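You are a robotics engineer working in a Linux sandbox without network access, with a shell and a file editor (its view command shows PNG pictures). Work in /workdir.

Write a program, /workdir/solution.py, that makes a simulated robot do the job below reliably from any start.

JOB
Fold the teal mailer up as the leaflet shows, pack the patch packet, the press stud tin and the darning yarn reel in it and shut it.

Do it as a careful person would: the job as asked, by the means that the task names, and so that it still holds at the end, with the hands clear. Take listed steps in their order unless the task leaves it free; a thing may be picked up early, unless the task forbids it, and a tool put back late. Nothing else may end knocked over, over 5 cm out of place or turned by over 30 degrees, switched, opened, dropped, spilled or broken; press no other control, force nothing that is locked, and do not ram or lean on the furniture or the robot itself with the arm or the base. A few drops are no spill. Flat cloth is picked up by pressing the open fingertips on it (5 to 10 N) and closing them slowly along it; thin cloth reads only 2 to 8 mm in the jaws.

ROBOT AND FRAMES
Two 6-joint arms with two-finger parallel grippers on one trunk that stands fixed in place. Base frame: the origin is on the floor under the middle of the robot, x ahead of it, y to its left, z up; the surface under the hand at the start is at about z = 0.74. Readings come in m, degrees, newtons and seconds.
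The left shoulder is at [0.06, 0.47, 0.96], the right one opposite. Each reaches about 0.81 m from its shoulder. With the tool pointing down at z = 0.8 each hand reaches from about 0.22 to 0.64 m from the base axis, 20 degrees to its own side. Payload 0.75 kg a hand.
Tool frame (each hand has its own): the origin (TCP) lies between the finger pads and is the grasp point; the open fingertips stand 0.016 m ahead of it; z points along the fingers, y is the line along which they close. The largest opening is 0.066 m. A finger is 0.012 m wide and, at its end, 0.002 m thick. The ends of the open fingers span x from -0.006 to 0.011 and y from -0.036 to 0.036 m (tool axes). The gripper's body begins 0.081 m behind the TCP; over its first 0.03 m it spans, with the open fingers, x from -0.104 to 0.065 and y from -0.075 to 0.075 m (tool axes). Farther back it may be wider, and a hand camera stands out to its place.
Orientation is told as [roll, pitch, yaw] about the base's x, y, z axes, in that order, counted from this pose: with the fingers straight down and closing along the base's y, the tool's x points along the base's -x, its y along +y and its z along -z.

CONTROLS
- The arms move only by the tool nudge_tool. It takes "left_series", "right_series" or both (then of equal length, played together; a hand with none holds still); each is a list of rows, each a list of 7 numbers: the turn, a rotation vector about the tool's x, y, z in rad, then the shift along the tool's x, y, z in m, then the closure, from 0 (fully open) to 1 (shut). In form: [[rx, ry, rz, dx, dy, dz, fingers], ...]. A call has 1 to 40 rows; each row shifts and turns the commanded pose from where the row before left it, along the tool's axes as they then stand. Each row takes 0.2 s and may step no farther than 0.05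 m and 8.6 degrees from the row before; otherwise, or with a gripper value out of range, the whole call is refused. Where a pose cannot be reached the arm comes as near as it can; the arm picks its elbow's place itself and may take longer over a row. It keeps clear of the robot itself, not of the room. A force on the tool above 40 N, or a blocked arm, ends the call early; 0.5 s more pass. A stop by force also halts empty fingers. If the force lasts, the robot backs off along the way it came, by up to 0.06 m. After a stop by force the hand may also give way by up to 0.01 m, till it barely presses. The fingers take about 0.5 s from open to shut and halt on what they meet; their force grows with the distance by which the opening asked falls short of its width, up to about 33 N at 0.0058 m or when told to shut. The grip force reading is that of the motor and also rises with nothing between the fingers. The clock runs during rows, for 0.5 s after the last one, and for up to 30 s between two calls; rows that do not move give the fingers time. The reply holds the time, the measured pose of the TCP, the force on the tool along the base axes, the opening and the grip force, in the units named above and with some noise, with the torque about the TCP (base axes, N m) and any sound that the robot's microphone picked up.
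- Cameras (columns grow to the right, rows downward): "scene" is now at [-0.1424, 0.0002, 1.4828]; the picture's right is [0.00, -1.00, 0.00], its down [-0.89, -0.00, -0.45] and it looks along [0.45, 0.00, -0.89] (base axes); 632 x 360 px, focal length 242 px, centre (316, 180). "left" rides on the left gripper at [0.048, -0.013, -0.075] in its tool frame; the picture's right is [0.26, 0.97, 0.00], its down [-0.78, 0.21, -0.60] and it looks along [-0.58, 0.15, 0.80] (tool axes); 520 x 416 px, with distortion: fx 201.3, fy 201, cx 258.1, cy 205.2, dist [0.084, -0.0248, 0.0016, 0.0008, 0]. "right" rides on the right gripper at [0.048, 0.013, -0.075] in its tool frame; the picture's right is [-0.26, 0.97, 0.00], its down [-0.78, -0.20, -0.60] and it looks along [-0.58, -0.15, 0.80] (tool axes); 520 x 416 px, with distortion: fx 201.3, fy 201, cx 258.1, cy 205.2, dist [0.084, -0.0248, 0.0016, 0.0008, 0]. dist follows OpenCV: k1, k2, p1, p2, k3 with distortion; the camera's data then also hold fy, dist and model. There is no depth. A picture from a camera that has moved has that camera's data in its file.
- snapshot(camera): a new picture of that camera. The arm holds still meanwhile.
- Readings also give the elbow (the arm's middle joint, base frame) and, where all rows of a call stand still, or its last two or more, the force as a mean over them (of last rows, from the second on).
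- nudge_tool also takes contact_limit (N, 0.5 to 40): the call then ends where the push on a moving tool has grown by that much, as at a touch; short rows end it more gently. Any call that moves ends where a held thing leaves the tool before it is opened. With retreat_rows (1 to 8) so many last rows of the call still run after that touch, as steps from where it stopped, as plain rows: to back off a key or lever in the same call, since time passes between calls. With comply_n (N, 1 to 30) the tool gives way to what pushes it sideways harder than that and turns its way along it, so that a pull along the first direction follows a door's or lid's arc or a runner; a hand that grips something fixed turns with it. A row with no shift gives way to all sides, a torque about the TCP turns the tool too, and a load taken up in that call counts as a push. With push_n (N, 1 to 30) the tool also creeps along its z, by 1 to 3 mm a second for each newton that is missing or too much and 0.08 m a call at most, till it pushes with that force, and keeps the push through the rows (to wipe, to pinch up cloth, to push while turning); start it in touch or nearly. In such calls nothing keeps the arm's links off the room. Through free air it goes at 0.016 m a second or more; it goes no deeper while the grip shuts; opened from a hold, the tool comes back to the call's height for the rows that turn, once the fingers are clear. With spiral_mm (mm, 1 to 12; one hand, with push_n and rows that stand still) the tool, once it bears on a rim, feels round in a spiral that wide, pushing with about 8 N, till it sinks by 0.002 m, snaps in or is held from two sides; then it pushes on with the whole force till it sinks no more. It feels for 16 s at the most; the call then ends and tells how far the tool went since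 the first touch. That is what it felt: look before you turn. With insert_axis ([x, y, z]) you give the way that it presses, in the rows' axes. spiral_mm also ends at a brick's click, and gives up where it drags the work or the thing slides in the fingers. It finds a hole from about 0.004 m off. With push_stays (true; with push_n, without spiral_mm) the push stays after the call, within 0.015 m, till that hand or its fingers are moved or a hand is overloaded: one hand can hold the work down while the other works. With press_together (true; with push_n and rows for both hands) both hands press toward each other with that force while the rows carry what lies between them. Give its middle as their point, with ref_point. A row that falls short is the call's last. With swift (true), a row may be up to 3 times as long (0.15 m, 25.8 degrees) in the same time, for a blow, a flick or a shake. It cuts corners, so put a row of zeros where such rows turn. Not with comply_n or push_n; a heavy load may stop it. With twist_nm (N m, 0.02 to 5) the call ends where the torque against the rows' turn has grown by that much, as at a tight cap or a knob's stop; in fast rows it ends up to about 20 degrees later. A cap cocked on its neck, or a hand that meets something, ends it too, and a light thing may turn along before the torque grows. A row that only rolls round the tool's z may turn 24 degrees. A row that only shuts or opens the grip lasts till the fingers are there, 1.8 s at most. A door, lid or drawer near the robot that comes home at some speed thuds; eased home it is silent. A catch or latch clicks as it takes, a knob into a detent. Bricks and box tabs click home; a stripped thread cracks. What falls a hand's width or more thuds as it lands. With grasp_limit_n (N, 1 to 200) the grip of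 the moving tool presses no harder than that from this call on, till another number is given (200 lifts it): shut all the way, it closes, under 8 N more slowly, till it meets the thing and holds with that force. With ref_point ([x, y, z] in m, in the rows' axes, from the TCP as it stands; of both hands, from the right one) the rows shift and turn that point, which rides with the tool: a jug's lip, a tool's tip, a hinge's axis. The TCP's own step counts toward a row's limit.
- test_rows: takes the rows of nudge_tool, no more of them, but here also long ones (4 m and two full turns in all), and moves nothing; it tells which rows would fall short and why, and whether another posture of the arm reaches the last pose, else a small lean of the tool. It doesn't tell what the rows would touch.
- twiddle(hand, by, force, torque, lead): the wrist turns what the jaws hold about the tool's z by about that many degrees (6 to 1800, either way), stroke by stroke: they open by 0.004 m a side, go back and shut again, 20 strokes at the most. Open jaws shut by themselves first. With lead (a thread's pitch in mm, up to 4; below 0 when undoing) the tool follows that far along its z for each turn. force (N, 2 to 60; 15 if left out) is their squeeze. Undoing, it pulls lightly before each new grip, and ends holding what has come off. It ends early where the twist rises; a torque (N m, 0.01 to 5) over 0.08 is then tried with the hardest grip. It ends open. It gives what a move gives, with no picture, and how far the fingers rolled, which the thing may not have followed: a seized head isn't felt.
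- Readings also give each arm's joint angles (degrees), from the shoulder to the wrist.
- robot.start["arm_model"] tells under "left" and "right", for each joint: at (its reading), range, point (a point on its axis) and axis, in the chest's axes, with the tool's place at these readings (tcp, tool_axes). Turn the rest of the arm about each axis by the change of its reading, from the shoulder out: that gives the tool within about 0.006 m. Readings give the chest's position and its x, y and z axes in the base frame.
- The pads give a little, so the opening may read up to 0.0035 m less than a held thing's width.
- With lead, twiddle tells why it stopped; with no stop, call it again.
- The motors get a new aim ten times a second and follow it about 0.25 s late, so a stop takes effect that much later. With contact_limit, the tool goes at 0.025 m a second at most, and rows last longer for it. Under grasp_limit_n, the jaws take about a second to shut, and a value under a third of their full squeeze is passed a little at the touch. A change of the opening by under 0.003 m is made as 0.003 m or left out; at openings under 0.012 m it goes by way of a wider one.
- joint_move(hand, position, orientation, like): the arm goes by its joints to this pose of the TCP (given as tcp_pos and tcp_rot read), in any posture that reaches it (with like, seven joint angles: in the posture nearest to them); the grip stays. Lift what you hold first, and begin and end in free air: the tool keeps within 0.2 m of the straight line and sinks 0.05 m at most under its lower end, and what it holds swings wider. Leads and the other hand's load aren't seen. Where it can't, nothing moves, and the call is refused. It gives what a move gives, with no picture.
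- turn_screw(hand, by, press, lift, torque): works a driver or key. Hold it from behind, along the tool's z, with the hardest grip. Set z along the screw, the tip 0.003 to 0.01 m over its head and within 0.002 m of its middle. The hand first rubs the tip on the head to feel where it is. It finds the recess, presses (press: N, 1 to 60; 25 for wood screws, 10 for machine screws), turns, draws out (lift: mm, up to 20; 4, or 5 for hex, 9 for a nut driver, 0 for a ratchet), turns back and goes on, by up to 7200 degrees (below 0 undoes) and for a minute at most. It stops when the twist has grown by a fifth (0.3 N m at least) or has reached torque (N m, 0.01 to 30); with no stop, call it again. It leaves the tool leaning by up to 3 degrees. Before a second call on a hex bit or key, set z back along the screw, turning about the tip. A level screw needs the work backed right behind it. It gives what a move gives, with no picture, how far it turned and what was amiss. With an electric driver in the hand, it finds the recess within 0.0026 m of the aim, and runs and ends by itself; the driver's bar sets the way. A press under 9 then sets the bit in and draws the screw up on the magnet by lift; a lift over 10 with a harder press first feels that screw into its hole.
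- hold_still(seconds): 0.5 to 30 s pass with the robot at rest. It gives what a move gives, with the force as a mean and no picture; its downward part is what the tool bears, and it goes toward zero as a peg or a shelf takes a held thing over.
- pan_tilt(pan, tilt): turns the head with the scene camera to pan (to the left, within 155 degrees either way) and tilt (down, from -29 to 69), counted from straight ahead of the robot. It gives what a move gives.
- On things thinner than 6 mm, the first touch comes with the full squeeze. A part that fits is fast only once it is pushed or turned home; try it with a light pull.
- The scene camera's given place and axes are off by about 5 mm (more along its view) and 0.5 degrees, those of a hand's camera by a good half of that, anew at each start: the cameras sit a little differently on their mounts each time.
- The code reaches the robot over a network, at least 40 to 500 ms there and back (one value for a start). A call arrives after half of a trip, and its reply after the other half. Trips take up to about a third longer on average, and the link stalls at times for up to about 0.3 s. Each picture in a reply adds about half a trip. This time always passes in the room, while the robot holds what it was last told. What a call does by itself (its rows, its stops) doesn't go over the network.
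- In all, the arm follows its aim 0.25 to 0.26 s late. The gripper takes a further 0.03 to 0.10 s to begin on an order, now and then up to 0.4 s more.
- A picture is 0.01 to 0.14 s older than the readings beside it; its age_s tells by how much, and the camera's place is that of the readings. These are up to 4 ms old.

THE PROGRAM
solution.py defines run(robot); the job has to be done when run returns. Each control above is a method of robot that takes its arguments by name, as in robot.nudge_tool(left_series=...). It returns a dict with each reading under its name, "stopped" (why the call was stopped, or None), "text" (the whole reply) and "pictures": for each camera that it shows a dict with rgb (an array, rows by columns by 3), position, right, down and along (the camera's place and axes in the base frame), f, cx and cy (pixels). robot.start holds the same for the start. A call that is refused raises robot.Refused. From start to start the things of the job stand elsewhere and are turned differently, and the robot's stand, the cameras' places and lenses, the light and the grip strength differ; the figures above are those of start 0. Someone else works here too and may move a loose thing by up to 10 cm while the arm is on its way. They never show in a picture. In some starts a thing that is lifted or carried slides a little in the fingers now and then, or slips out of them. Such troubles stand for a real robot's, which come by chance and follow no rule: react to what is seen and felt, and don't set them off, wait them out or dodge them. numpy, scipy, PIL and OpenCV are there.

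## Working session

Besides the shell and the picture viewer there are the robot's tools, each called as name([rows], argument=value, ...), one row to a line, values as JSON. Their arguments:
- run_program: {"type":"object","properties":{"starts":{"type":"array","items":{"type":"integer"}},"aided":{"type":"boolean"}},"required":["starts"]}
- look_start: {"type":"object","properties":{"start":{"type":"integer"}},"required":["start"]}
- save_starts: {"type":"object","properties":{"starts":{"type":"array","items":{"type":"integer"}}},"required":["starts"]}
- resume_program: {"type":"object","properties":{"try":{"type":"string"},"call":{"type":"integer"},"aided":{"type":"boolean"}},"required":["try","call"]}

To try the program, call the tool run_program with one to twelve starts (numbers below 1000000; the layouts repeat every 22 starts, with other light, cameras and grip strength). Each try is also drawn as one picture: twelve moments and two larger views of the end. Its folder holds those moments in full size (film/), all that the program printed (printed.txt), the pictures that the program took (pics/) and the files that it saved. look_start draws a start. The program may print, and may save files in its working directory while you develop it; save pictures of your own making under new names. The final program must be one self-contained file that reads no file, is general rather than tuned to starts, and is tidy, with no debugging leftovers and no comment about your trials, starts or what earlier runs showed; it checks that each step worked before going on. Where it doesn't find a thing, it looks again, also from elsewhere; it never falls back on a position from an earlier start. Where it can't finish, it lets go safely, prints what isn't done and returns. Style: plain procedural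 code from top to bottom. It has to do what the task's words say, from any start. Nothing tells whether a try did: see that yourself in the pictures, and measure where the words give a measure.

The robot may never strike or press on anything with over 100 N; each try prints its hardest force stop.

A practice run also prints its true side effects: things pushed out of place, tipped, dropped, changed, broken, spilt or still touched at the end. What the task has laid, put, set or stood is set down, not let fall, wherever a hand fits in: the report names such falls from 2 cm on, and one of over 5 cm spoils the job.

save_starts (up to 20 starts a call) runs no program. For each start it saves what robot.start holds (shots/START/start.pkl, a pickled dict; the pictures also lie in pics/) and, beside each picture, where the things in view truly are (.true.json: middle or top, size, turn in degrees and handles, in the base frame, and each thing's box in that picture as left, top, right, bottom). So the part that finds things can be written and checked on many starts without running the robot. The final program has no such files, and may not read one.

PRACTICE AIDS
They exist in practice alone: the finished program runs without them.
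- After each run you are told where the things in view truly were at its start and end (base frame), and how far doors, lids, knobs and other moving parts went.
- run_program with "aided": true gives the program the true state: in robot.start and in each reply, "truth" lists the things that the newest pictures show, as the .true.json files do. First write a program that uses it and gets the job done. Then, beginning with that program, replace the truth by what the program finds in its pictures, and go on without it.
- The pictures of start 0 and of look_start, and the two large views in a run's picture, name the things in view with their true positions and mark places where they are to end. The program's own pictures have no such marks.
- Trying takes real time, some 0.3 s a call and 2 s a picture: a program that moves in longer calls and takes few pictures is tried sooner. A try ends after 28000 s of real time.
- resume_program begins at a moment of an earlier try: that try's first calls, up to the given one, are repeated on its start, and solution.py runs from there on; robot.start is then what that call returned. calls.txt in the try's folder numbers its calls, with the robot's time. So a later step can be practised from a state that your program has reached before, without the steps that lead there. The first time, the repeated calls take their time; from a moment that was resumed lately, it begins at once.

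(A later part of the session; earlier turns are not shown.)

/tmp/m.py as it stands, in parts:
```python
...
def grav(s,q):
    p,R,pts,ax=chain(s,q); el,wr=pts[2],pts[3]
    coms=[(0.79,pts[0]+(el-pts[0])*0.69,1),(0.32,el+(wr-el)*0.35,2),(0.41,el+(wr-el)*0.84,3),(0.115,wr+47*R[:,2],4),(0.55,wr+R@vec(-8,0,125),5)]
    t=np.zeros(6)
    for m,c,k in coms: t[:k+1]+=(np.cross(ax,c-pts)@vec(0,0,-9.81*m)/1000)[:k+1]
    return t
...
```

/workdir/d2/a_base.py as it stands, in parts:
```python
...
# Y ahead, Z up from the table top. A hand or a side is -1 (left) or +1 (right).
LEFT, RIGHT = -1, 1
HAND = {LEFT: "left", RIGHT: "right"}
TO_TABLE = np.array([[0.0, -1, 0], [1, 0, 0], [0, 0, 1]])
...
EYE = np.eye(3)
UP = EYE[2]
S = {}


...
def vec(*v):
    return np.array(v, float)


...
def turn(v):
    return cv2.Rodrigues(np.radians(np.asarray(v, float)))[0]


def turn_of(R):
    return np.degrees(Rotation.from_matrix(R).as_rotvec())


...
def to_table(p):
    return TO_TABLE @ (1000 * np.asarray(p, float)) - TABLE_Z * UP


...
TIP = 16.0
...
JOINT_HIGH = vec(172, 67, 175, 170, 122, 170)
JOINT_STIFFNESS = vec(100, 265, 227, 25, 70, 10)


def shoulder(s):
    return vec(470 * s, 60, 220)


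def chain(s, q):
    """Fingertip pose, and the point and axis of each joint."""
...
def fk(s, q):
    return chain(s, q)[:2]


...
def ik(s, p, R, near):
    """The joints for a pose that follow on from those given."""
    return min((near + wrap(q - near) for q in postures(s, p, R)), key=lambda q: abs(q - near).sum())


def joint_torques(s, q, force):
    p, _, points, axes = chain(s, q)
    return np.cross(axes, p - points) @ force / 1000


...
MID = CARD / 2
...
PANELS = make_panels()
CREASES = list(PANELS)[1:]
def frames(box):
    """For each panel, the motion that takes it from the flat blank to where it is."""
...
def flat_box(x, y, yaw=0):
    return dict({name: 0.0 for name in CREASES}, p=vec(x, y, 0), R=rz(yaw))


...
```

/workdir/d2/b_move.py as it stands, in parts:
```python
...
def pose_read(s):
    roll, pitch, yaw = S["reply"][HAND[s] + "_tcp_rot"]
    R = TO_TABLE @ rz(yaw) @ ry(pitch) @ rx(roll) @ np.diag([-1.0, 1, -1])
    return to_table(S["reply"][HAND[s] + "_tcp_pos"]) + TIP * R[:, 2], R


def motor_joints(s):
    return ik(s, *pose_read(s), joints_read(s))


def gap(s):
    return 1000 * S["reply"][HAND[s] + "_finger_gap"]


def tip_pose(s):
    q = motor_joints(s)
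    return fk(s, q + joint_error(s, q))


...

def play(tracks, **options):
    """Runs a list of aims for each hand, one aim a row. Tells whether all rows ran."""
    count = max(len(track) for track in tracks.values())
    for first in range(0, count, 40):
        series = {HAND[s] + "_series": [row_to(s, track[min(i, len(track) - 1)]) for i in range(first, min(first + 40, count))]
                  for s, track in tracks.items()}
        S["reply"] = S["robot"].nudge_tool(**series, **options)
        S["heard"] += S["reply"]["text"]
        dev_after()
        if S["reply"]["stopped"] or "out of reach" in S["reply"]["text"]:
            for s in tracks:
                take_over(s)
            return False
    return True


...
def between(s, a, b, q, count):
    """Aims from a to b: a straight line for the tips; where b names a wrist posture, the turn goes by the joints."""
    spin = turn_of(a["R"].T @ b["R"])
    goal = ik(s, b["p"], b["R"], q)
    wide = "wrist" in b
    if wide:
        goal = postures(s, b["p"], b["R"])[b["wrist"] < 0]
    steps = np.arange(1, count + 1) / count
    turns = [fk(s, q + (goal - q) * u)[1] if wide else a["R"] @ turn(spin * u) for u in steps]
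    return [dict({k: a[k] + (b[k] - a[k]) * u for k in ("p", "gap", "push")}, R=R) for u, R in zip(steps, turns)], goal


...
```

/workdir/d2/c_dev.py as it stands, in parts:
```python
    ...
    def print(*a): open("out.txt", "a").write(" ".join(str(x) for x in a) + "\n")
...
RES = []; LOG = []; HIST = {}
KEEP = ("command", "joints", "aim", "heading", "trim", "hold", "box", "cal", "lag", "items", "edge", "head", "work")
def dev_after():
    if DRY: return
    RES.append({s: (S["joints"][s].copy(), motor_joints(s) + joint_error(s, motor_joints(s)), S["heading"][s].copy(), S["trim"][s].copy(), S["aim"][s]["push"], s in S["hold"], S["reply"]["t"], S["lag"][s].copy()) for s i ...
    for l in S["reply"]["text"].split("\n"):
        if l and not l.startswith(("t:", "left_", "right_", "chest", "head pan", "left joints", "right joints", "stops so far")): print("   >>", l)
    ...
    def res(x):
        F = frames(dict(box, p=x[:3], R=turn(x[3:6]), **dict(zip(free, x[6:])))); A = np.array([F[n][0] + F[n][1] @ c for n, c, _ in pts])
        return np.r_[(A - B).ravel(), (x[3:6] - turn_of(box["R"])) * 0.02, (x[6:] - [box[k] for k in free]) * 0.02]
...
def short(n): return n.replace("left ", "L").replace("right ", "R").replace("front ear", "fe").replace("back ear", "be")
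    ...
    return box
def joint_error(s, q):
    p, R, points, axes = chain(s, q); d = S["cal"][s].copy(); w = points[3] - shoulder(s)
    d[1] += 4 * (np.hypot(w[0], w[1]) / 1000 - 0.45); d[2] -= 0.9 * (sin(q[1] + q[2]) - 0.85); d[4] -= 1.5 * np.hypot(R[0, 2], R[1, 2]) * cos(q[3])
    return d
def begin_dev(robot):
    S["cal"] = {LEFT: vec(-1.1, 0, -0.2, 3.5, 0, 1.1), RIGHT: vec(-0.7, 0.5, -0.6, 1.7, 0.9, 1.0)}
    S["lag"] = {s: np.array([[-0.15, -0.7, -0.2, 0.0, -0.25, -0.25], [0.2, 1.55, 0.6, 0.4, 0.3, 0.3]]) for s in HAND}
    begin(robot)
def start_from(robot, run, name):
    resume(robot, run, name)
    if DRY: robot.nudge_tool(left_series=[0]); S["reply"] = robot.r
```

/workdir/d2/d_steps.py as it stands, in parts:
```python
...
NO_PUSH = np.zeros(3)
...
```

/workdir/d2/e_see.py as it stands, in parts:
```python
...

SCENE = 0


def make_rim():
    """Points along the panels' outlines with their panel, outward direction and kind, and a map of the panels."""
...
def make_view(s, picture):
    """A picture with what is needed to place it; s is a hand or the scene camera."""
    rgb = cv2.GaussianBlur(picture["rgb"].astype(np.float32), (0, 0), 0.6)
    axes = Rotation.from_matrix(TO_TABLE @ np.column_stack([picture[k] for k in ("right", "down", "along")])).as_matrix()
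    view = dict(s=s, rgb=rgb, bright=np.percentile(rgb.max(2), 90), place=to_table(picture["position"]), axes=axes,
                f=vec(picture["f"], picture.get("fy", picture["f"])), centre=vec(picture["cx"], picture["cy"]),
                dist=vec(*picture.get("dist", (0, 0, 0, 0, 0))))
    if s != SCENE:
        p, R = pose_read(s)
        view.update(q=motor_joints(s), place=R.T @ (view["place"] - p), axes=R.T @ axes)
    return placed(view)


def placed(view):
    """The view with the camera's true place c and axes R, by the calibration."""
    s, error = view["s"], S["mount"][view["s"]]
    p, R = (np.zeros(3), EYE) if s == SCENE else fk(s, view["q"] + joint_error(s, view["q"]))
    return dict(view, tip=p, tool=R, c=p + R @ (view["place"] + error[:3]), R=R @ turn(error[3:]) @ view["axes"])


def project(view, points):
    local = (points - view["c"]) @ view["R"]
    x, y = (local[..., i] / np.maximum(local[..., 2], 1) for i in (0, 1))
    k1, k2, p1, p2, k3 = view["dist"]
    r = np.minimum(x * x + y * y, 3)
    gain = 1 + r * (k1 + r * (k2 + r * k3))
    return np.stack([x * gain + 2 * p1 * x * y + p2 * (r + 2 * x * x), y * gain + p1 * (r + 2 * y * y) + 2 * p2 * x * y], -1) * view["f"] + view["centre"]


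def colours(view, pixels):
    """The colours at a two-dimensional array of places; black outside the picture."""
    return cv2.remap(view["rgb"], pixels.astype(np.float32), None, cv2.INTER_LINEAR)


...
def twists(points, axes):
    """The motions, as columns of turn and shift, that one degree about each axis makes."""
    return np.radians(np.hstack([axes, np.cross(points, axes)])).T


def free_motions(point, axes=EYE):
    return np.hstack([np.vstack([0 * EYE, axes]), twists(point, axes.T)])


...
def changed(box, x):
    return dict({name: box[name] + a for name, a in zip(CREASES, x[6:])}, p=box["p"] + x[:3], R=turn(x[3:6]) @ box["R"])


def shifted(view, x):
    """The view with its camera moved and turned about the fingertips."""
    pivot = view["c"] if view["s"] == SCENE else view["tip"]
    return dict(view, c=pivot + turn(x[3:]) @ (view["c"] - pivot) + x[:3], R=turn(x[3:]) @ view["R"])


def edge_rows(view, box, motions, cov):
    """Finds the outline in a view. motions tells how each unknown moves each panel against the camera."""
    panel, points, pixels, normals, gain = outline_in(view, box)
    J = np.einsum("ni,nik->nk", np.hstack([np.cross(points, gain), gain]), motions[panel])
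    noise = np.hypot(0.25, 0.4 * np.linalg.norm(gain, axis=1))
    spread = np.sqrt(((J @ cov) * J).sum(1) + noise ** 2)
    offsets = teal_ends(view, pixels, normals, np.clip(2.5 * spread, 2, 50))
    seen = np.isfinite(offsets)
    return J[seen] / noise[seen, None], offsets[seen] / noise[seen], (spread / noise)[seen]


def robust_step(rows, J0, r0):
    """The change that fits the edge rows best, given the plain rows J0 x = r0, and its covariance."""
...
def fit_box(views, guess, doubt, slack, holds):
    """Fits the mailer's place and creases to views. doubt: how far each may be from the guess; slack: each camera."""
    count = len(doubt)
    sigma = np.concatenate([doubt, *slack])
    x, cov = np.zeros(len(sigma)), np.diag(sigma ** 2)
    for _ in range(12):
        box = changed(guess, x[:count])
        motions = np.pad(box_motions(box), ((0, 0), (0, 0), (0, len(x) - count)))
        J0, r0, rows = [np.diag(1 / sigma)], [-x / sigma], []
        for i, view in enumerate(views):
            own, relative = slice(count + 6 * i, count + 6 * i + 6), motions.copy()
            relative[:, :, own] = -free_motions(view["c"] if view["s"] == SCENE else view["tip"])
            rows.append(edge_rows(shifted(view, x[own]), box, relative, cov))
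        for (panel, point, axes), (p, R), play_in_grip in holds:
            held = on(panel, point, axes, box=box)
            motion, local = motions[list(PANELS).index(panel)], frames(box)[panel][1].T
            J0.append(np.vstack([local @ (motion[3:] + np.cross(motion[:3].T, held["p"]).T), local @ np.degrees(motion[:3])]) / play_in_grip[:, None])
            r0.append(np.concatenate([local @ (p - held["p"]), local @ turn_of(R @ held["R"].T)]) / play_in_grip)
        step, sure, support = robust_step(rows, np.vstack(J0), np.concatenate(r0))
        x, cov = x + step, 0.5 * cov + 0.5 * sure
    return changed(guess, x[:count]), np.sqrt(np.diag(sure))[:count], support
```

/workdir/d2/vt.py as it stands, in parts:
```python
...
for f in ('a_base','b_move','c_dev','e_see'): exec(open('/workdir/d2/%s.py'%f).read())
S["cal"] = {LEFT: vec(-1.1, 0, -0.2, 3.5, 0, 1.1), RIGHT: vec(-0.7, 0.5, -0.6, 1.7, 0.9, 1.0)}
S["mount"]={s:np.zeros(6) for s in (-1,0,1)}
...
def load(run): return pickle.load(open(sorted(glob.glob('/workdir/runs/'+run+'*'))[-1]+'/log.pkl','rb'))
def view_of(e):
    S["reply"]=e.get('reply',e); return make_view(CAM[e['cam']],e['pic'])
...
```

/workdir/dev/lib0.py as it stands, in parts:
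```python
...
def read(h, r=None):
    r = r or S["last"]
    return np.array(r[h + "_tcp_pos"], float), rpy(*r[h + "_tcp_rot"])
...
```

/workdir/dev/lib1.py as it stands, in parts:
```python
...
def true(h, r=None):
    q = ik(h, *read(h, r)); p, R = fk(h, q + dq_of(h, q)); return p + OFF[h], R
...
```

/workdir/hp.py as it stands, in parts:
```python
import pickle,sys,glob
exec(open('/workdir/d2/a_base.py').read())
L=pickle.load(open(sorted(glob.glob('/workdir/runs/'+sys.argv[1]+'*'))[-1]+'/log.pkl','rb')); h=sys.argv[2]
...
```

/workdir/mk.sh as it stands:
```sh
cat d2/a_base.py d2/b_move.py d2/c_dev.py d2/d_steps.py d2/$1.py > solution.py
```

```bash
cd /workdir && cat > /tmp/m4.py <<'E'
exec(open('/tmp/m.py').read().split("def feats")[0])
A=[]
for k,run in enumerate(('035_start0','035_start6','035_start13','035_start17')):
    R=pickle.load(open('runs/%s/res.pkl'%run,'rb'))
    for s in HAND:
        for i,r in enumerate(R):
            if i and abs(r[s][0]-R[i-1][s][0]).max()>1:
                d=r[s]; A.append((2*k+(s>0),d[2],d[1]-d[0]+d[2]*d[7][0]+(1-d[2])*d[7][1],grav(s,d[0]),d[0]-R[i-1][s][0],d[0]))
g,h,lag,T,dq,q=(np.array(x) for x in zip(*A)); O=np.eye(8)[g]; d=2*h-1
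for j in range(6):
    m=abs(d[:,j])>.98
    def fit(X,n):
        c=np.linalg.lstsq(X[m],lag[m,j],rcond=None)[0]; r=lag[m,j]-X[m]@c; print('  ',j,np.round(c[-n:],3).tolist(),'rms %.2f mad %.2f'%(r.std(),np.median(abs(r))*1.48))
    D=d[:,j:j+1]; t=T[:,j:j+1]
    fit(np.c_[O,D],1); fit(np.c_[O,D,t,D*abs(t)],3); fit(np.c_[O,O*t,O*D,D*abs(t)],9); fit(np.c_[O,D,t,D*abs(t),D*np.minimum(abs(dq[:,j:j+1]),20)/20,q[:,j]/50],5)
E
OMP_NUM_THREADS=1 python3 /tmp/m4.py
```

```text
   0 [-0.17] rms 0.15 mad 0.13
   0 [-0.17, 0.0, 0.0] rms 0.15 mad 0.13
   0 [-0.189, -0.122, -0.24, -0.137, -0.207, -0.167, -0.167, -0.132, 0.0] rms 0.14 mad 0.13
   0 [-0.237, -0.0, 0.0, 0.095, -0.01] rms 0.14 mad 0.14
   1 [-1.021] rms 0.28 mad 0.26
   1 [-0.638, 0.178, -0.075] rms 0.20 mad 0.18
   1 [-0.633, -0.587, -0.671, -0.693, -0.679, -0.672, -0.56, -0.609, -0.075] rms 0.19 mad 0.16
   1 [-0.63, 0.119, -0.073, -0.071, 0.341] rms 0.20 mad 0.20
   2 [-0.497] rms 0.28 mad 0.23
   2 [-0.402, 0.15, -0.03] rms 0.27 mad 0.23
   2 [-0.432, -0.308, -0.441, -0.451, -0.39, -0.352, -0.422, -0.419, -0.03] rms 0.26 mad 0.22
   2 [-0.407, 0.264, -0.045, 0.027, 0.28] rms 0.26 mad 0.22
   3 [-0.19] rms 0.32 mad 0.32
   3 [-0.243, -0.435, 0.023] rms 0.31 mad 0.26
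   3 [-0.222, -0.272, -0.234, -0.256, -0.272, -0.26, -0.196, -0.23, 0.023] rms 0.31 mad 0.25
   3 [-0.191, -0.083, 0.317, -0.216, 0.161] rms 0.30 mad 0.27
   4 [-0.278] rms 0.29 mad 0.28
   4 [-0.262, -0.332, -0.111] rms 0.28 mad 0.30
   4 [-0.417, -0.259, -0.115, -0.29, -0.274, -0.172, -0.313, -0.252, -0.111] rms 0.24 mad 0.22
   4 [-0.229, -0.383, -0.178, 0.05, -0.333] rms 0.27 mad 0.27
   5 [-0.222] rms 0.30 mad 0.32
   5 [-0.248, -3.218, 3.521] rms 0.30 mad 0.33
   5 [-0.208, -0.281, -0.23, -0.209, -0.167, -0.449, -0.169, -0.272, 3.521] rms 0.27 mad 0.31
   5 [0.046, -3.38, 5.142, -0.355, 0.021] rms 0.29 mad 0.29
```

```bash
cd /workdir && cp -r d2 d2_old && python3 - <<'E'
s=open('d2/b_move.py').read()
a=s.index("def tip_pose(s):"); b=s.index("def play(")
s=s[:a]+'''def true_pose(s, q):
    """Where the fingertips truly are at these readings. An arm errs in its joints' zeros and its shoulder's pose."""
    zeros, shift, tilt = np.split(S["arm"][s], (6, 9))
    p, R = fk(s, q + zeros)
    return shoulder(s) + shift + turn(tilt) @ (p - shoulder(s)), turn(tilt) @ R


def joints_for(s, p, R, near):
    zeros, shift, tilt = np.split(S["arm"][s], (6, 9))
    return ik(s, shoulder(s) + (p - shoulder(s) - shift) @ turn(tilt), turn(tilt).T @ R, near + zeros) - zeros


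def tip_pose(s):
    return true_pose(s, motor_joints(s))


def take_over(s):
    """Go on from where the hand is."""
    p, R = tip_pose(s)
    S["aim"][s] = dict(S["aim"].get(s, dict(gap=min(gap(s), 66.0))), p=p, R=R, push=NO_PUSH)
    S["command"][s], S["joints"][s] = pose_read(s), motor_joints(s)
    S["heading"][s], S["trim"][s] = np.full(6, 0.5), np.zeros(6)


def begin(robot):
    S.update(robot=robot, reply=robot.start, command={}, joints={}, aim={}, heading={}, trim={}, hold={}, heard="",
             arm={s: np.zeros(12) for s in HAND}, mount={s: np.zeros(6) for s in (*HAND, SCENE)},
             droop={s: JOINT_DROOP.copy() for s in HAND})
    for s in HAND:
        take_over(s)


def row_to(s, aim):
    """The row that takes the true fingertips to an aim, allowing for the joints' errors, friction and give."""
    q = joints_for(s, aim["p"], aim["R"], S["joints"][s])
    S["trim"][s] = S["trim"][s] * np.exp(-abs(q - S["joints"][s]).max() / 15)
    S["heading"][s] = rising = np.clip(S["heading"][s] + (q - S["joints"][s]) / 0.15, 0, 1)
    S["joints"][s], S["aim"][s] = q, aim
    give = np.degrees(joint_torques(s, q, aim["push"]) / JOINT_STIFFNESS)
    p, R = fk(s, q + (2 * rising - 1) * JOINT_FRICTION - S["droop"][s] + give + S["trim"][s])
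    p0, R0 = S["command"][s]
    tcp = p0 - TIP * R0[:, 2]
    shift, spin = R0.T @ (p - TIP * R[:, 2] - tcp), turn_of(R0.T @ R)
    shift *= min(1, 49.5 / (np.linalg.norm(shift) + 1e-9))
    spin *= min(1, 8.5 / (np.linalg.norm(spin) + 1e-9))
    R = R0 @ turn(spin)
    S["command"][s] = (tcp + R0 @ shift + TIP * R[:, 2], R)
    return [float(v) for v in (*np.radians(spin), *(shift / 1000), np.clip(1 - aim["gap"] / 66, 0, 1))]


'''+s[b:]
s=s.replace('''            q = motor_joints(s)
            q += joint_error(s, q)
''','''            q = motor_joints(s)
''').replace('''    goal = ik(s, b["p"], b["R"], q)
    wide''','''    q = ik(s, a["p"], a["R"], q)
    goal = ik(s, b["p"], b["R"], q)
    wide''')
open('d2/b_move.py','w').write(s)
s=open('d2/a_base.py').read()
s=s.replace("LEFT, RIGHT = -1, 1\n","LEFT, RIGHT, SCENE = -1, 1, 0\n").replace("UP = EYE[2]\n","UP = EYE[2]\nNO_PUSH = np.zeros(3)\n").replace("JOINT_STIFFNESS = vec(100, 265, 227, 25, 70, 10)\n","JOINT_STIFFNESS = vec(100, 265, 227, 25, 70, 10)\nJOINT_FRICTION = vec(0.17, 1.05, 0.47, 0.2, 0.28, 0.24)\nJOINT_DROOP = vec(0.06, 0.35, 0.07, 0, 0.05, 0.08)\n")
open('d2/a_base.py','w').write(s)
s=open('d2/e_see.py').read()
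s=s.replace("SCENE = 0\n\n\n","")
a=s.index("def placed(view):"); b=s.index("def project(")
s=s[:a]+'''def placed(view):
    """The view with the camera's true place c and axes R, by the calibration."""
    s = view["s"]
    p, R = (view["place"], view["axes"]) if s == SCENE else true_pose(s, view["q"])
    c, axes = (p, R) if s == SCENE else (p + R @ view["place"], R @ view["axes"])
    return dict(view, pivot=p, c=c + axes @ S["mount"][s][:3], R=axes @ turn(S["mount"][s][3:]))


'''+s[b:]
a=s.index("def shifted("); b=s.index("def edge_rows(")
s=s[:a]+'''def shifted(view, x):
    """The view with its camera moved, and turned about the fingertips or the head."""
    return dict(view, c=view["pivot"] + turn(x[3:]) @ (view["c"] - view["pivot"]) + x[:3], R=turn(x[3:]) @ view["R"])


'''+s[b:]
s=s.replace('''free_motions(view["c"] if view["s"] == SCENE else view["tip"])''','''free_motions(view["pivot"])''')
s+='''

def fit_cameras(views, guess):
    """Fits the errors of both arms and of the cameras' mounts, and the flat blank's place, to views of that blank."""
    sigma = np.concatenate([(6, 6, 0.2, 0.03, 0.03, 2), (3, 3, 4.5, 0.3, 0.3, 0.3)]
                           + [(1.7, 1.7, 3, 0.2, 0.2, 0.2, 1.2, 0.6, 0.6, 3, 1.5, 2, 3, 3, 1.2, 0.2, 0.2, 0.01)] * 2)
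    first = {SCENE: 6, LEFT: 12, RIGHT: 30}
    x, cov = np.zeros(len(sigma)), np.diag(sigma ** 2)
    for _ in range(18):
        for s, i in first.items():
            S["mount"][s] = x[i:i + 6]
            if s != SCENE:
                S["arm"][s] = x[i + 6:i + 18]
        box, rows = dict(guess, p=guess["p"] + x[:3], R=turn(x[3:6]) @ guess["R"]), []
        for view in map(placed, views):
            s, motions = view["s"], np.zeros((6, len(x)))
            own = [free_motions(view["c"], view["R"])]
            if s != SCENE:
                own += [twists(*chain(s, view["q"] + S["arm"][s][:6])[2:]), free_motions(shoulder(s))]
            motions[:, :6] = free_motions(box["p"])
            motions[:, first[s]:first[s] + 6 * len(own)] = -np.hstack(own)
            rows.append(edge_rows(view, box, np.broadcast_to(motions, (len(PANELS), 6, len(x))), cov))
        step, sure, support = robust_step(rows, np.diag(1 / sigma), -x / sigma)
        x, cov = x + step, 0.55 * cov + 0.45 * sure
    return box, [(abs(r) < 2).mean() if len(r) > 20 else 0 for _, r, _ in rows]
'''
open('d2/e_see.py','w').write(s)
s=open('d2/c_dev.py').read()
a=s.index("def joint_error("); b=s.index("def start_from(")
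s=s[:a]+"def begin_dev(robot): begin(robot)\n"+s[b:]
s=s.replace('''motor_joints(s) + joint_error(s, motor_joints(s))''','motor_joints(s)').replace('S["lag"][s].copy()','S["droop"][s].copy()').replace('"cal", "lag"','"arm", "mount", "droop"')
open('d2/c_dev.py','w').write(s)
s=open('d2/vt.py').read()
s=s.replace('''S["cal"] = {LEFT: vec(-1.1, 0, -0.2, 3.5, 0, 1.1), RIGHT: vec(-0.7, 0.5, -0.6, 1.7, 0.9, 1.0)}''','S["arm"]={s:np.zeros(12) for s in HAND}')
open('d2/vt.py','w').write(s)
E
cat > /tmp/t.py <<'E'
exec(open('/workdir/d2/vt.py').read())
CAL={}
for run in ('035_start0','035_start6','035_start13','035_start17'):
    L=load(run); T=L[0]['true']; V=[view_of(e) for e in L]; g=flat_box(T['p'][0]+5,T['p'][1]-4,turn_of(T['R'])[2]+1.5)
    t=time.time(); box,sup=fit_cameras(V,g); full=dict(arm=dict(S['arm']),mount=dict(S['mount'])); CAL[run]=full; P=[true_pose(v['s'],v['q'])[0] for v in V if v['s']]
    print(run,round(time.time()-t,1),box['p']-T['p'],turn_of(box['R']@T['R'].T),np.round(sup,1)); print(S['mount'][0],S['mount'][-1],S['mount'][1])
    sel=[0,41]+[1+k+i for k in (0,20) for i in (2,7,9,4,10,11,14,15,17)]
    box,sup=fit_cameras([V[i] for i in sel],g); Q=[true_pose(v['s'],v['q'])[0] for v in V if v['s']]; print(' sub',box['p']-T['p'],np.sqrt(((np.array(P)-Q)**2).mean(0)),abs(np.array(P)-Q).max())
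    S.update(full); v=placed(V[0]); X=np.arange(-400,401,100.); Y=np.arange(190,260,.5)
    for z in (0,):
        C=colours(v,project(v,np.stack([*np.meshgrid(X,Y,indexing='ij'),np.full((len(X),len(Y)),z)],-1)))[...,0]; print(' edge',Y[np.argmax(C[:,4:]-C[:,:-4],1)+2])
pickle.dump(CAL,open('dev/cal2.pkl','wb'))
E
OMP_NUM_THREADS=1 python3 /tmp/t.py
```

```text
035_start0 3.8 [3.3 1.6 0.4] [ 0.  -0.  -0.5] [1.  1.  1.  1.  1.  0.9 0.9 1.  1.  1.  1.  1.  0.9 1.  1.  1.  0.9 1.  1.  1.  1.  1.  1.  1.  1.  1.  1.  1.  1.  1.  0.9 1.  1.  1.  1.  1.  1.  1.  1.  1.  1.  1. ]
[-0.2  2.1 -3.4 -0.1  0.2  0.3] [1.7 2.1 0.2 0.1 0.1 0.1] [-0.3  0.5 -1.7  0.  -0.   0. ]
 sub [3.1 1.  0.4] [0.4 0.6 0.3] 0.834319672077811
 edge [231.  231.  230.5 229.5 228.5 228.  227.  223.5 221.5]
035_start6 3.9 [ 1.  -2.   0.4] [ 0.   0.  -0.1] [1.  1.  1.  1.  1.  0.9 0.9 1.  1.  1.  1.  1.  0.9 1.  1.  1.  1.  1.  1.  1.  1.  1.  1.  1.  1.  1.  1.  1.  1.  1.  1.  1.  0.9 1.  1.  1.  0.9 1.  1.  1.  1.  1. ]
[ 1.3  0.3  5.5 -0.3  0.3 -0.1] [ 0.9 -3.6  4.2 -0.2 -0.  -0. ] [ 2.2  0.6  2.3 -0.3  0.  -0. ]
 sub [ 0.9 -2.4  0.5] [0.3 0.5 0.3] 0.8393605412115903
 edge [225.5 226.  222.  223.  222.  222.5 223.  222.5 223. ]
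035_start13 3.7 [-4.6  1.8  0.4] [-0.  -0.   0.2] [1.  1.  1.  1.  1.  0.9 0.9 1.  1.  1.  1.  0.9 0.9 1.  1.  1.  0.9 1.  1.  1.  1.  1.  1.  1.  1.  1.  1.  1.  1.  0.9 1.  1.  1.  1.  1.  1.  1.  1.  1.  0.9 1.  1. ]
[ 2.6  0.6 -1.5  0.1  0.5 -0.2] [ 0.8  0.8 -1.1 -0.2 -0.1 -0.1] [-1.2 -2.6  5.2 -0.2 -0.  -0. ]
 sub [-4.4  1.5  0.4] [0.4 0.3 0.2] 0.6474775470139207
 edge [224.  226.5 224.  226.5 227.  227.5 227.  228.  228. ]
035_start17 3.9 [-0.2 -1.7  0.4] [-0.  -0.   0.2] [1.  1.  1.  1.  1.  1.  0.9 1.  1.  1.  1.  1.  1.  1.  1.  1.  0.9 1.  1.  1.  1.  1.  1.  1.  1.  0.9 1.  1.  1.  1.  1.  1.  0.9 1.  1.  1.  1.  1.  1.  1.  1.  1. ]
[ 0.1  1.5 -3.7  0.   0.1 -0.1] [ 0.8  0.6  0.7 -0.2  0.  -0. ] [ 0.6 -1.8 -1.  -0.2 -0.2 -0.1]
 sub [-0.1 -1.7  0.4] [0.2 0.2 0.1] 0.3791719315234445
 edge [223.5 224.  224.  223.  223.  224.  224.  222.5 224. ]
```

```bash
cd /workdir && cat > /tmp/t.py <<'E'
exec(open('/workdir/d2/vt.py').read())
S.update(pickle.load(open('dev/cal2.pkl','rb'))['035_start6']); rng=np.random.default_rng(0)
def groups(run):
    out=[]
    for i,e in enumerate(load(run)):
        e['i']=i
        if e['cam']=='scene' or not out: out.append([e])
        else: out[-1].append(e)
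    return out
def corners(b,names):
    F=frames(b); return {n:np.c_[PANELS[n][3],np.full(len(PANELS[n][3]),MID)]@F[n][1].T+F[n][0] for n in names}
ims=[]
for run,idx in (('020',(0,2,3,5,7,12,14,18,22,24)),('024',(0,5,11,13,20,26,28)),('028',(1,3,6,10,11,17,25)),('031',(0,4,11)),('033',(0,4,8,10))):
  for g in groups(run):
    if g[0]['i'] not in idx: continue
    T=dict(g[-1]['true']); T['p']=T['p']+[1,-2,0]; air=T['p'][2]>8; V=[view_of(e) for e in g]
    doubt=np.r_[4,4,4 if air else .7,(3,3,3) if air else (1,1,3),[5 if n in ('front','back','lid') or abs(T[n])>5 else 2 for n in CREASES]]
    if run>'027' and g[0]['i']>=10 or run>'030': doubt[[6+CREASES.index(n) for n in CREASES if n.split()[-1] in ('front','back','ear','outer','top','inner')]]=1
    E=[];t=time.time()
    for k in range(4):
        guess=changed(T,rng.normal(size=len(doubt))*doubt*0.7)
        b,sig,n=fit_box(V,guess,doubt,[vec(.5,.5,.5,.03,.03,.03) if v['s']==0 else vec(.7,.7,.7,.15,.15,.15) for v in V],[])
        A,B=corners(b,PANELS),corners(T,PANELS); E.append([np.linalg.norm(A[n]-B[n],axis=1).max() for n in PANELS])
    E=np.array(E); w=np.sqrt((E**2).mean(0)); N=list(PANELS)
    print(run,g[0]['i'],g[0]['tag'],''.join(e['cam'][0] for e in g),'%.2fs'%((time.time()-t)/4),n,' '.join('%s:%.1f'%(short(N[i]),w[i]) for i in range(len(N)) if i<5 or w[i]>3))
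E
OMP_NUM_THREADS=1 python3 /tmp/t.py
```

```text
020 0 start s 0.07s 253 base:5.9 front:5.9 back:7.6 lid:9.1 tuck:9.3 Lfe:5.7 Rfe:5.8 Lbe:7.5 Rbe:7.7 Lwing:8.9 Rwing:8.7 Louter:6.1 Router:6.1 Ltop:6.1 Rtop:6.2 Linner:7.2 Rinner:8.2
020 2 drag s 0.06s 95 base:5.5 front:8.0 back:6.4 lid:8.7 tuck:9.8 Lfe:7.5 Rfe:7.4 Lbe:6.1 Rbe:5.9 Lwing:7.7 Rwing:8.3 Louter:5.7 Router:5.4 Ltop:5.7 Rtop:5.4 Linner:6.8 Rinner:6.8
020 3 seesaw s 0.07s 209 base:8.5 front:7.6 back:10.0 lid:12.1 tuck:12.5 Lfe:8.0 Rfe:7.4 Lbe:10.2 Rbe:10.4 Lwing:11.5 Rwing:11.5 Louter:8.8 Router:9.0 Ltop:8.7 Rtop:9.1 Linner:8.7 Rinner:11.5
020 5 shown sl 0.14s 226 base:9.2 front:8.7 back:10.4 lid:10.9 tuck:10.9 Lfe:8.4 Rfe:8.9 Lbe:10.5 Rbe:10.5 Lwing:10.8 Rwing:11.1 Louter:9.4 Router:9.6 Ltop:9.4 Rtop:9.5 Linner:9.5 Rinner:10.5
020 7 both sr 0.11s 181 base:9.0 front:8.7 back:10.4 lid:10.5 tuck:10.1 Lfe:8.6 Rfe:8.9 Lbe:10.4 Rbe:10.3 Lwing:10.5 Rwing:10.5 Louter:9.2 Router:9.1 Ltop:9.2 Rtop:8.8 Linner:9.5 Rinner:9.4
020 12 89 s 0.07s 214 base:7.5 front:7.3 back:8.3 lid:9.4 tuck:10.2 Lfe:6.9 Rfe:8.0 Lbe:7.8 Rbe:8.0 Lwing:9.0 Rwing:9.5 Louter:7.0 Router:7.6 Ltop:6.8 Rtop:7.5 Linner:7.4 Rinner:8.4
020 14 free sl 0.13s 226 base:7.9 front:7.8 back:8.9 lid:10.7 tuck:10.9 Lfe:6.8 Rfe:8.2 Lbe:8.0 Rbe:9.1 Lwing:9.9 Rwing:10.5 Louter:6.9 Router:8.5 Ltop:6.7 Rtop:8.6 Linner:6.9 Rinner:9.9
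020 18 free sl 0.14s 245 base:8.2 front:9.1 back:9.1 lid:10.1 tuck:11.0 Lfe:7.9 Rfe:10.0 Lbe:9.0 Rbe:9.6 Lwing:9.2 Rwing:10.2 Louter:7.0 Router:8.9 Ltop:6.7 Rtop:8.9 Linner:6.8 Rinner:9.8
020 22 free sl 0.14s 214 base:9.1 front:13.4 back:9.7 lid:24.8 tuck:34.8 Lfe:12.1 Rfe:13.3 Lbe:9.3 Rbe:9.8 Lwing:23.0 Rwing:22.8 Louter:7.8 Router:9.8 Ltop:7.7 Rtop:9.9 Linner:8.0 Rinner:11.4
020 24 swapped sl 0.13s 214 base:8.7 front:9.3 back:9.6 lid:11.9 tuck:12.3 Lfe:9.6 Rfe:8.1 Lbe:10.9 Rbe:8.2 Lwing:12.0 Rwing:10.3 Louter:9.6 Router:7.5 Ltop:9.7 Rtop:7.1 Linner:10.6 Rinner:7.1
024 0 squared s 0.07s 227 base:8.3 front:8.5 back:9.2 lid:11.0 tuck:11.5 Lfe:7.0 Rfe:8.7 Lbe:8.2 Rbe:11.3 Lwing:10.0 Rwing:11.4 Louter:6.8 Router:9.3 Ltop:6.4 Rtop:9.4 Linner:6.4 Rinner:10.7
024 5 free sl 0.13s 167 base:11.8 front:13.0 back:10.6 lid:11.8 tuck:11.7 Lfe:13.1 Rfe:9.8 Lbe:11.2 Rbe:8.1 Lwing:11.3 Rwing:10.6 Louter:13.3 Router:9.6 Ltop:13.4 Rtop:9.7 Linner:15.5 Rinner:12.5
024 11 free sl 0.13s 229 base:8.9 front:9.0 back:10.1 lid:11.1 tuck:11.0 Lfe:9.5 Rfe:7.9 Lbe:10.9 Rbe:9.1 Lwing:11.2 Rwing:9.4 Louter:9.6 Router:7.8 Ltop:9.7 Rtop:7.6 Linner:11.7 Rinner:7.9
024 13 swapped sl 0.13s 216 base:8.8 front:14.1 back:8.9 lid:10.7 tuck:12.1 Lfe:14.2 Rfe:10.4 Lbe:9.4 Rbe:10.6 Lwing:9.5 Rwing:9.8 Louter:10.2 Router:8.1 Ltop:10.3 Rtop:7.9 Linner:12.5 Rinner:9.3
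024 20 free sr 0.13s 270 base:9.1 front:13.0 back:9.4 lid:9.6 tuck:9.5 Lfe:12.3 Rfe:13.0 Lbe:9.1 Rbe:9.6 Lwing:8.9 Rwing:9.9 Louter:8.2 Router:10.2 Ltop:7.9 Rtop:10.3 Linner:8.5 Rinner:11.7
024 26 free sr 0.13s 254 base:10.7 front:11.0 back:10.5 lid:10.7 tuck:10.6 Lfe:10.3 Rfe:11.6 Lbe:10.2 Rbe:10.6 Lwing:10.0 Rwing:11.0 Louter:8.9 Router:12.3 Ltop:8.2 Rtop:12.4 Linner:8.2 Rinner:13.9
024 28 squared s 0.06s 217 base:7.4 front:10.0 back:7.4 lid:9.8 tuck:10.1 Lfe:9.4 Rfe:10.1 Lbe:7.8 Rbe:9.1 Lwing:9.2 Rwing:9.6 Louter:6.4 Router:7.9 Ltop:6.1 Rtop:7.9 Linner:6.2 Rinner:9.1
028 1 swapped sr 0.14s 228 base:8.2 front:8.2 back:8.6 lid:10.1 tuck:10.4 Lfe:8.7 Rfe:8.3 Lbe:8.9 Rbe:9.4 Lwing:9.3 Rwing:10.2 Louter:7.1 Router:9.9 Ltop:6.9 Rtop:9.9 Linner:7.1 Rinner:9.9
028 3 squared s 0.06s 194 base:8.1 front:12.9 back:9.3 lid:11.5 tuck:11.7 Lfe:11.1 Rfe:12.8 Lbe:7.9 Rbe:9.6 Lwing:9.8 Rwing:12.1 Louter:6.7 Router:9.4 Ltop:6.5 Rtop:9.4 Linner:6.6 Rinner:10.7
028 6 rolled sl 0.12s 86 base:16.5 front:16.7 back:16.1 lid:19.3 tuck:20.4 Lfe:15.2 Rfe:14.2 Lbe:15.8 Rbe:13.9 Lwing:25.4 Rwing:14.3 Louter:17.5 Router:16.9 Ltop:17.1 Rtop:15.9 Linner:20.3 Rinner:15.8
028 10 free s 0.06s 161 base:7.9 front:8.3 back:8.5 lid:8.7 tuck:9.3 Lfe:8.4 Rfe:7.5 Lbe:8.5 Rbe:7.9 Lwing:9.1 Rwing:8.6 Louter:8.3 Router:7.5 Ltop:8.2 Rtop:7.3 Linner:8.2 Rinner:7.5
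028 11 tray slrl 0.22s 224 base:7.7 front:8.0 back:7.9 lid:9.5 tuck:10.1 Lfe:8.1 Rfe:7.8 Lbe:7.8 Rbe:7.6 Lwing:9.7 Rwing:9.0 Louter:7.8 Router:7.6 Ltop:7.4 Rtop:7.4 Linner:7.8 Rinner:7.5
028 17 packed sr 0.09s 91 base:8.2 front:7.5 back:9.1 lid:13.7 tuck:17.1 Lfe:6.8 Rfe:7.8 Lbe:8.2 Rbe:9.0 Lwing:11.9 Rwing:12.6 Louter:7.8 Router:9.1 Ltop:7.7 Rtop:9.1 Linner:7.9 Rinner:9.0
028 25 packed s 0.06s 180 base:7.6 front:7.4 back:7.7 lid:9.6 tuck:12.3 Lfe:7.7 Rfe:7.5 Lbe:7.4 Rbe:7.6 Lwing:9.2 Rwing:9.5 Louter:7.7 Router:7.6 Ltop:7.2 Rtop:7.2 Linner:7.7 Rinner:7.5
031 0 held s 0.06s 206 base:8.2 front:8.2 back:8.7 lid:9.7 tuck:10.0 Lfe:7.6 Rfe:8.4 Lbe:7.9 Rbe:8.8 Lwing:9.0 Rwing:9.8 Louter:7.8 Router:8.9 Ltop:7.8 Rtop:8.8 Linner:7.8 Rinner:8.9
031 4 wings free s 0.07s 190 base:8.9 front:8.9 back:9.6 lid:10.2 tuck:10.7 Lfe:9.1 Rfe:8.1 Lbe:9.6 Rbe:8.6 Lwing:10.6 Rwing:10.2 Louter:9.2 Router:8.5 Ltop:8.8 Rtop:8.3 Linner:9.4 Rinner:8.4
031 11 wings free sl 0.11s 193 base:8.4 front:8.7 back:8.9 lid:10.3 tuck:10.6 Lfe:8.7 Rfe:8.5 Lbe:9.0 Rbe:8.6 Lwing:10.4 Rwing:9.8 Louter:8.6 Router:8.5 Ltop:8.5 Rtop:8.5 Linner:8.8 Rinner:8.5
033 0 held s 0.05s 155 base:8.7 front:8.8 back:9.0 lid:10.8 tuck:11.3 Lfe:8.7 Rfe:8.5 Lbe:8.6 Rbe:8.7 Lwing:11.2 Rwing:10.8 Louter:8.7 Router:8.9 Ltop:8.6 Rtop:8.9 Linner:8.6 Rinner:9.0
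033 4 tuck free sl 0.10s 46 base:11.4 front:10.6 back:11.3 lid:11.8 tuck:21.0 Lfe:6.7 Rfe:10.9 Lbe:7.4 Rbe:11.3 Lwing:9.5 Rwing:11.8 Louter:7.8 Router:11.6 Ltop:7.1 Rtop:11.1 Linner:7.4 Rinner:11.1
033 8 settled sl 0.11s 71 base:26.0 front:25.0 back:26.6 lid:25.8 tuck:21.8 Lfe:24.8 Rfe:9.3 Lbe:26.5 Rbe:12.6 Lwing:26.0 Rwing:13.9 Louter:26.9 Router:13.3 Ltop:26.6 Rtop:12.6 Linner:25.7 Rinner:12.7
033 10 lid50 sr 0.13s 168 base:12.9 front:12.3 back:12.8 lid:13.4 tuck:14.7 Lfe:11.2 Rfe:12.4 Lbe:11.7 Rbe:12.8 Lwing:13.3 Rwing:14.3 Louter:11.7 Router:12.9 Ltop:10.6 Rtop:11.8 Linner:11.7 Rinner:12.5
```

```bash
cd /workdir && cat > /tmp/t5.py <<'E'
exec(open('/workdir/d2/vt.py').read())
S.update(pickle.load(open('dev/cal2.pkl','rb'))['035_start6'])
for run in ('004_start6','020','035_start6'):
    e=load(run)[0]; v=view_of(e); print(run,v['place'],np.round(turn_of(v['axes']),2).tolist(),v['f'],v['centre'],e.get('reply',e).get('head pan, tilt'))
    T=flat_box(23,369,-2.1); doubt=np.r_[4,4,.01,.01,.01,3,[.01]*16]
    b,sig,n=fit_box([v],T,doubt,[vec(.5,.5,.5,.03,.03,.03)],[]); print(b['p'],turn_of(b['R']),n)
    doubt=np.r_[4,4,5,2,2,3,[.01]*16]
    b,sig,n=fit_box([v],T,doubt,[vec(.5,.5,.5,.03,.03,.03)],[]); print(b['p'],turn_of(b['R']),n,sig[:6])
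E
python3 /tmp/t5.py
```

```text
004_start6 [   0.  -129.7  756.7] [-141.98, -0.03, 0.01] [235.3 235.3] [316. 180.] [-14.6, 51.6]
[ 25.3 373.2   0. ] [ 0.   0.  -1.9] 184
[ 26.4 369.8   7.4] [ 0.5 -0.  -1.8] 274 [0.8 1.2 1.6 0.2 0.3 0.2]
020 [   0.  -129.8  756.5] [-142.08, -0.01, 0.0] [235.3 235.3] [316. 180.] [-14.6, 51.6]
[ 25.7 373.5   0. ] [ 0.  -0.  -1.8] 187
[ 26.4 369.6   7.7] [ 0.5 -0.  -1.8] 279 [0.8 1.1 1.6 0.2 0.3 0.2]
035_start6 [   0.  -129.7  756.7] [-141.98, -0.02, 0.0] [235.3 235.3] [316. 180.] [0.0, 52.0]
[ 25.4 373.2   0. ] [ 0.   0.  -1.9] 186
[ 26.3 369.6   7.7] [ 0.5 -0.1 -1.8] 280 [0.8 1.1 1.5 0.2 0.3 0.2]
```

```bash
cd /workdir && cat > /tmp/t6.py <<'E'
exec(open('/workdir/d2/vt.py').read())
import copy
CAL={}
for run in ('035_start0','035_start6','035_start13','035_start17'):
    L=load(run); T=L[0]['true']; V=[view_of(e) for e in L]; g=flat_box(T['p'][0]+5,T['p'][1]-4,turn_of(T['R'])[2]+1.5)
    box,sup=fit_cameras(V,g); CAL[run]=copy.deepcopy(dict(arm=S['arm'],mount=S['mount']))
pickle.dump(CAL,open('dev/cal2.pkl','wb'))
E
export OMP_NUM_THREADS=1; python3 /tmp/t6.py; python3 /tmp/t.py
```

```text
020 0 start s 0.05s 277 base:1.4 front:1.3 back:2.1 lid:1.9 tuck:1.4
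020 2 drag s 0.06s 109 base:1.9 front:6.2 back:2.5 lid:2.8 tuck:3.0 Lfe:4.9 Rfe:5.9 Rbe:3.1 Rwing:3.3
020 3 seesaw s 0.07s 209 base:3.4 front:4.4 back:3.0 lid:2.9 tuck:3.0 Lfe:5.1 Rfe:3.5 Lbe:4.0 Louter:3.5 Ltop:3.0
020 5 shown sl 0.12s 238 base:1.6 front:1.7 back:1.8 lid:1.7 tuck:1.6
020 7 both sr 0.10s 213 base:3.0 front:3.0 back:3.3 lid:3.3 tuck:2.3 Lfe:3.0 Lbe:3.7 Lwing:3.4 Louter:3.1 Ltop:3.1 Linner:3.2
020 12 89 s 0.07s 234 base:2.1 front:2.0 back:2.6 lid:2.6 tuck:2.1 Lbe:3.1 Linner:3.9
020 14 free sl 0.12s 346 base:1.7 front:1.7 back:1.9 lid:1.9 tuck:1.6
020 18 free sl 0.13s 416 base:2.0 front:2.3 back:1.7 lid:1.6 tuck:1.7 Lbe:3.4
020 22 free sl 0.14s 404 base:2.3 front:5.7 back:1.9 lid:1.9 tuck:1.8 Lfe:6.7 Rfe:5.6 Rtop:3.0 Rinner:5.2
020 24 swapped sl 0.13s 263 base:1.7 front:5.2 back:2.9 lid:3.3 tuck:3.2 Lfe:6.0 Rfe:4.9 Lbe:4.5 Lwing:3.4 Rwing:3.6
024 0 squared s 0.07s 246 base:2.7 front:2.7 back:3.2 lid:3.6 tuck:3.5 Lbe:3.2 Rbe:5.2 Lwing:4.5 Rwing:3.6 Router:4.0 Rtop:4.0 Linner:3.4 Rinner:5.3
024 5 free sl 0.12s 382 base:1.9 front:2.0 back:1.8 lid:1.4 tuck:1.5 Lbe:3.8 Rbe:3.7 Linner:3.3
024 11 free sl 0.11s 371 base:2.4 front:2.5 back:2.0 lid:2.2 tuck:2.1 Lfe:3.6 Lbe:4.0 Linner:3.6
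024 13 swapped sl 0.13s 274 base:2.0 front:5.8 back:2.7 lid:2.8 tuck:2.6 Lfe:7.1 Rfe:5.5 Lbe:3.8 Rbe:3.1 Linner:3.3
024 20 free sr 0.13s 355 base:1.4 front:1.7 back:1.7 lid:1.7 tuck:1.3 Rinner:3.1
024 26 free sr 0.13s 338 base:1.8 front:2.3 back:1.4 lid:2.1 tuck:2.1 Lfe:3.9 Rfe:3.6 Lbe:3.6 Lwing:3.5
024 28 squared s 0.07s 234 base:1.7 front:4.8 back:2.5 lid:2.8 tuck:2.6 Lfe:5.3 Rfe:4.8 Lbe:3.8 Rbe:4.1 Lwing:3.9 Rinner:3.1
028 1 swapped sr 0.14s 239 base:1.8 front:6.2 back:2.5 lid:2.7 tuck:2.4 Lfe:7.3 Rfe:7.9 Lbe:3.7 Rbe:3.1 Router:3.5 Rtop:3.4 Rinner:4.7
028 3 squared s 0.06s 200 base:3.4 front:8.0 back:4.5 lid:4.8 tuck:4.4 Lfe:6.8 Rfe:8.2 Lbe:3.9 Rbe:5.1 Lwing:3.5 Rwing:5.5 Router:4.9 Rtop:4.9 Rinner:7.4
028 6 rolled sl 0.11s 204 base:1.9 front:1.8 back:2.3 lid:2.2 tuck:1.9 Rfe:3.2 Lbe:4.3 Rbe:4.5 Lwing:3.2 Router:5.0 Rtop:5.1 Linner:3.7 Rinner:5.4
028 10 free s 0.06s 160 base:3.1 front:3.6 back:3.5 lid:3.3 tuck:2.1 Lfe:3.6 Lbe:3.4 Rbe:3.1 Lwing:3.3 Rwing:3.3 Louter:3.3 Ltop:3.2 Linner:3.3
028 11 tray slrl 0.22s 433 base:2.1 front:2.4 back:1.8 lid:2.2 tuck:2.4
028 17 packed sr 0.11s 198 base:2.3 front:2.2 back:2.7 lid:9.8 tuck:13.7 Lwing:8.4 Rwing:9.0
028 25 packed s 0.07s 179 base:6.5 front:6.5 back:5.6 lid:8.7 tuck:11.9 Lfe:4.7 Rfe:6.5 Lbe:4.4 Rbe:6.1 Lwing:6.8 Rwing:9.4 Louter:5.0 Router:6.6 Ltop:4.6 Rtop:6.1 Linner:4.9 Rinner:6.3
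031 0 held s 0.06s 205 base:3.3 front:3.1 back:3.8 lid:3.7 tuck:3.0 Rfe:3.2 Lbe:3.0 Rbe:3.8 Lwing:3.0 Rwing:3.7 Router:3.6 Rtop:3.5 Rinner:3.6
031 4 wings free s 0.06s 183 base:4.3 front:4.2 back:4.8 lid:4.5 tuck:4.0 Lfe:4.3 Lbe:4.8 Rbe:3.2 Lwing:4.9 Rwing:3.1 Louter:4.6 Ltop:4.4 Linner:4.6 Rinner:3.2
031 11 wings free sl 0.10s 286 base:2.0 front:2.2 back:2.0 lid:1.4 tuck:1.6
033 0 held s 0.06s 163 base:3.7 front:3.6 back:3.8 lid:4.0 tuck:4.1 Lfe:3.4 Rfe:3.0 Lbe:3.4 Rbe:3.5 Lwing:4.9 Rwing:5.2 Louter:3.6 Router:3.2 Ltop:3.4 Rtop:3.1 Linner:3.5 Rinner:3.2
033 4 tuck free sl 0.11s 183 base:1.9 front:1.8 back:1.6 lid:1.6 tuck:1.4 Lwing:3.2
033 8 settled sl 0.11s 189 base:3.5 front:3.3 back:4.0 lid:3.9 tuck:2.4 Lfe:3.4 Lbe:4.0 Lwing:5.3 Rwing:3.1 Louter:3.9 Ltop:3.7 Linner:3.8 Rinner:3.3
033 10 lid50 sr 0.14s 201 base:1.8 front:2.1 back:2.1 lid:6.2 tuck:8.2 Lwing:6.4 Rwing:5.7
```

```bash
cd /workdir
cat > /tmp/t7.py <<'E'
exec(open('/workdir/d2/vt.py').read())
import json
N=("patch packet","press stud tin","darning yarn reel"); rows=[[],[],[]]; big=[]
for k in range(20):
    st=pickle.load(open('shots/%d/start.pkl'%k,'rb')); S['reply']=st; v=make_view(0,st['pictures']['scene']); T={t['name']:t for t in json.load(open('shots/%d/pics/000_scene.true.json'%k))['things']}
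    for r,n in zip(rows,N):
        c=project(v,to_table(T[n]['centre'])) if n in T else (0,0); r.append(cv2.resize(cv2.getRectSubPix(st['pictures']['scene']['rgb'],(32,32),(float(c[0]),float(c[1]))),(80,80),interpolation=cv2.INTER_CUBIC))
top=np.vstack([np.hstack(r) for r in rows])
out=[]
for run in ('035_start0','035_start6','035_start13','035_start17'):
    L=load(run); S.update(pickle.load(open('dev/cal2.pkl','rb'))[run]); r=[]
    for n in N:
        p=to_table([t for t in L[0]['truth'] if t['name']==n][0]['centre']); c=[]
        for e in L[1:41]:
            v=view_of(e); u=project(v,p)
            if (u>20).all() and (u<[500,396]).all() and colours(v,u[None,None]).max()>90: c.append((np.linalg.norm(p-v['c']),u,e))
        c.sort(key=lambda x:x[0])
        for d,u,e in (c+c)[:2]: r.append(cv2.resize(cv2.getRectSubPix(e['pic']['rgb'],(133,90),(float(u[0]),float(u[1]))),(266,180),interpolation=cv2.INTER_CUBIC)[::-1,::-1])
    out.append(np.pad(np.hstack(r),((0,0),(0,1600-266*len(r)),(0,0))))
cv2.imwrite('v/a.png',np.vstack([top]+out)[...,::-1])
E
python3 /tmp/t7.py
```

```text
(no output)
```

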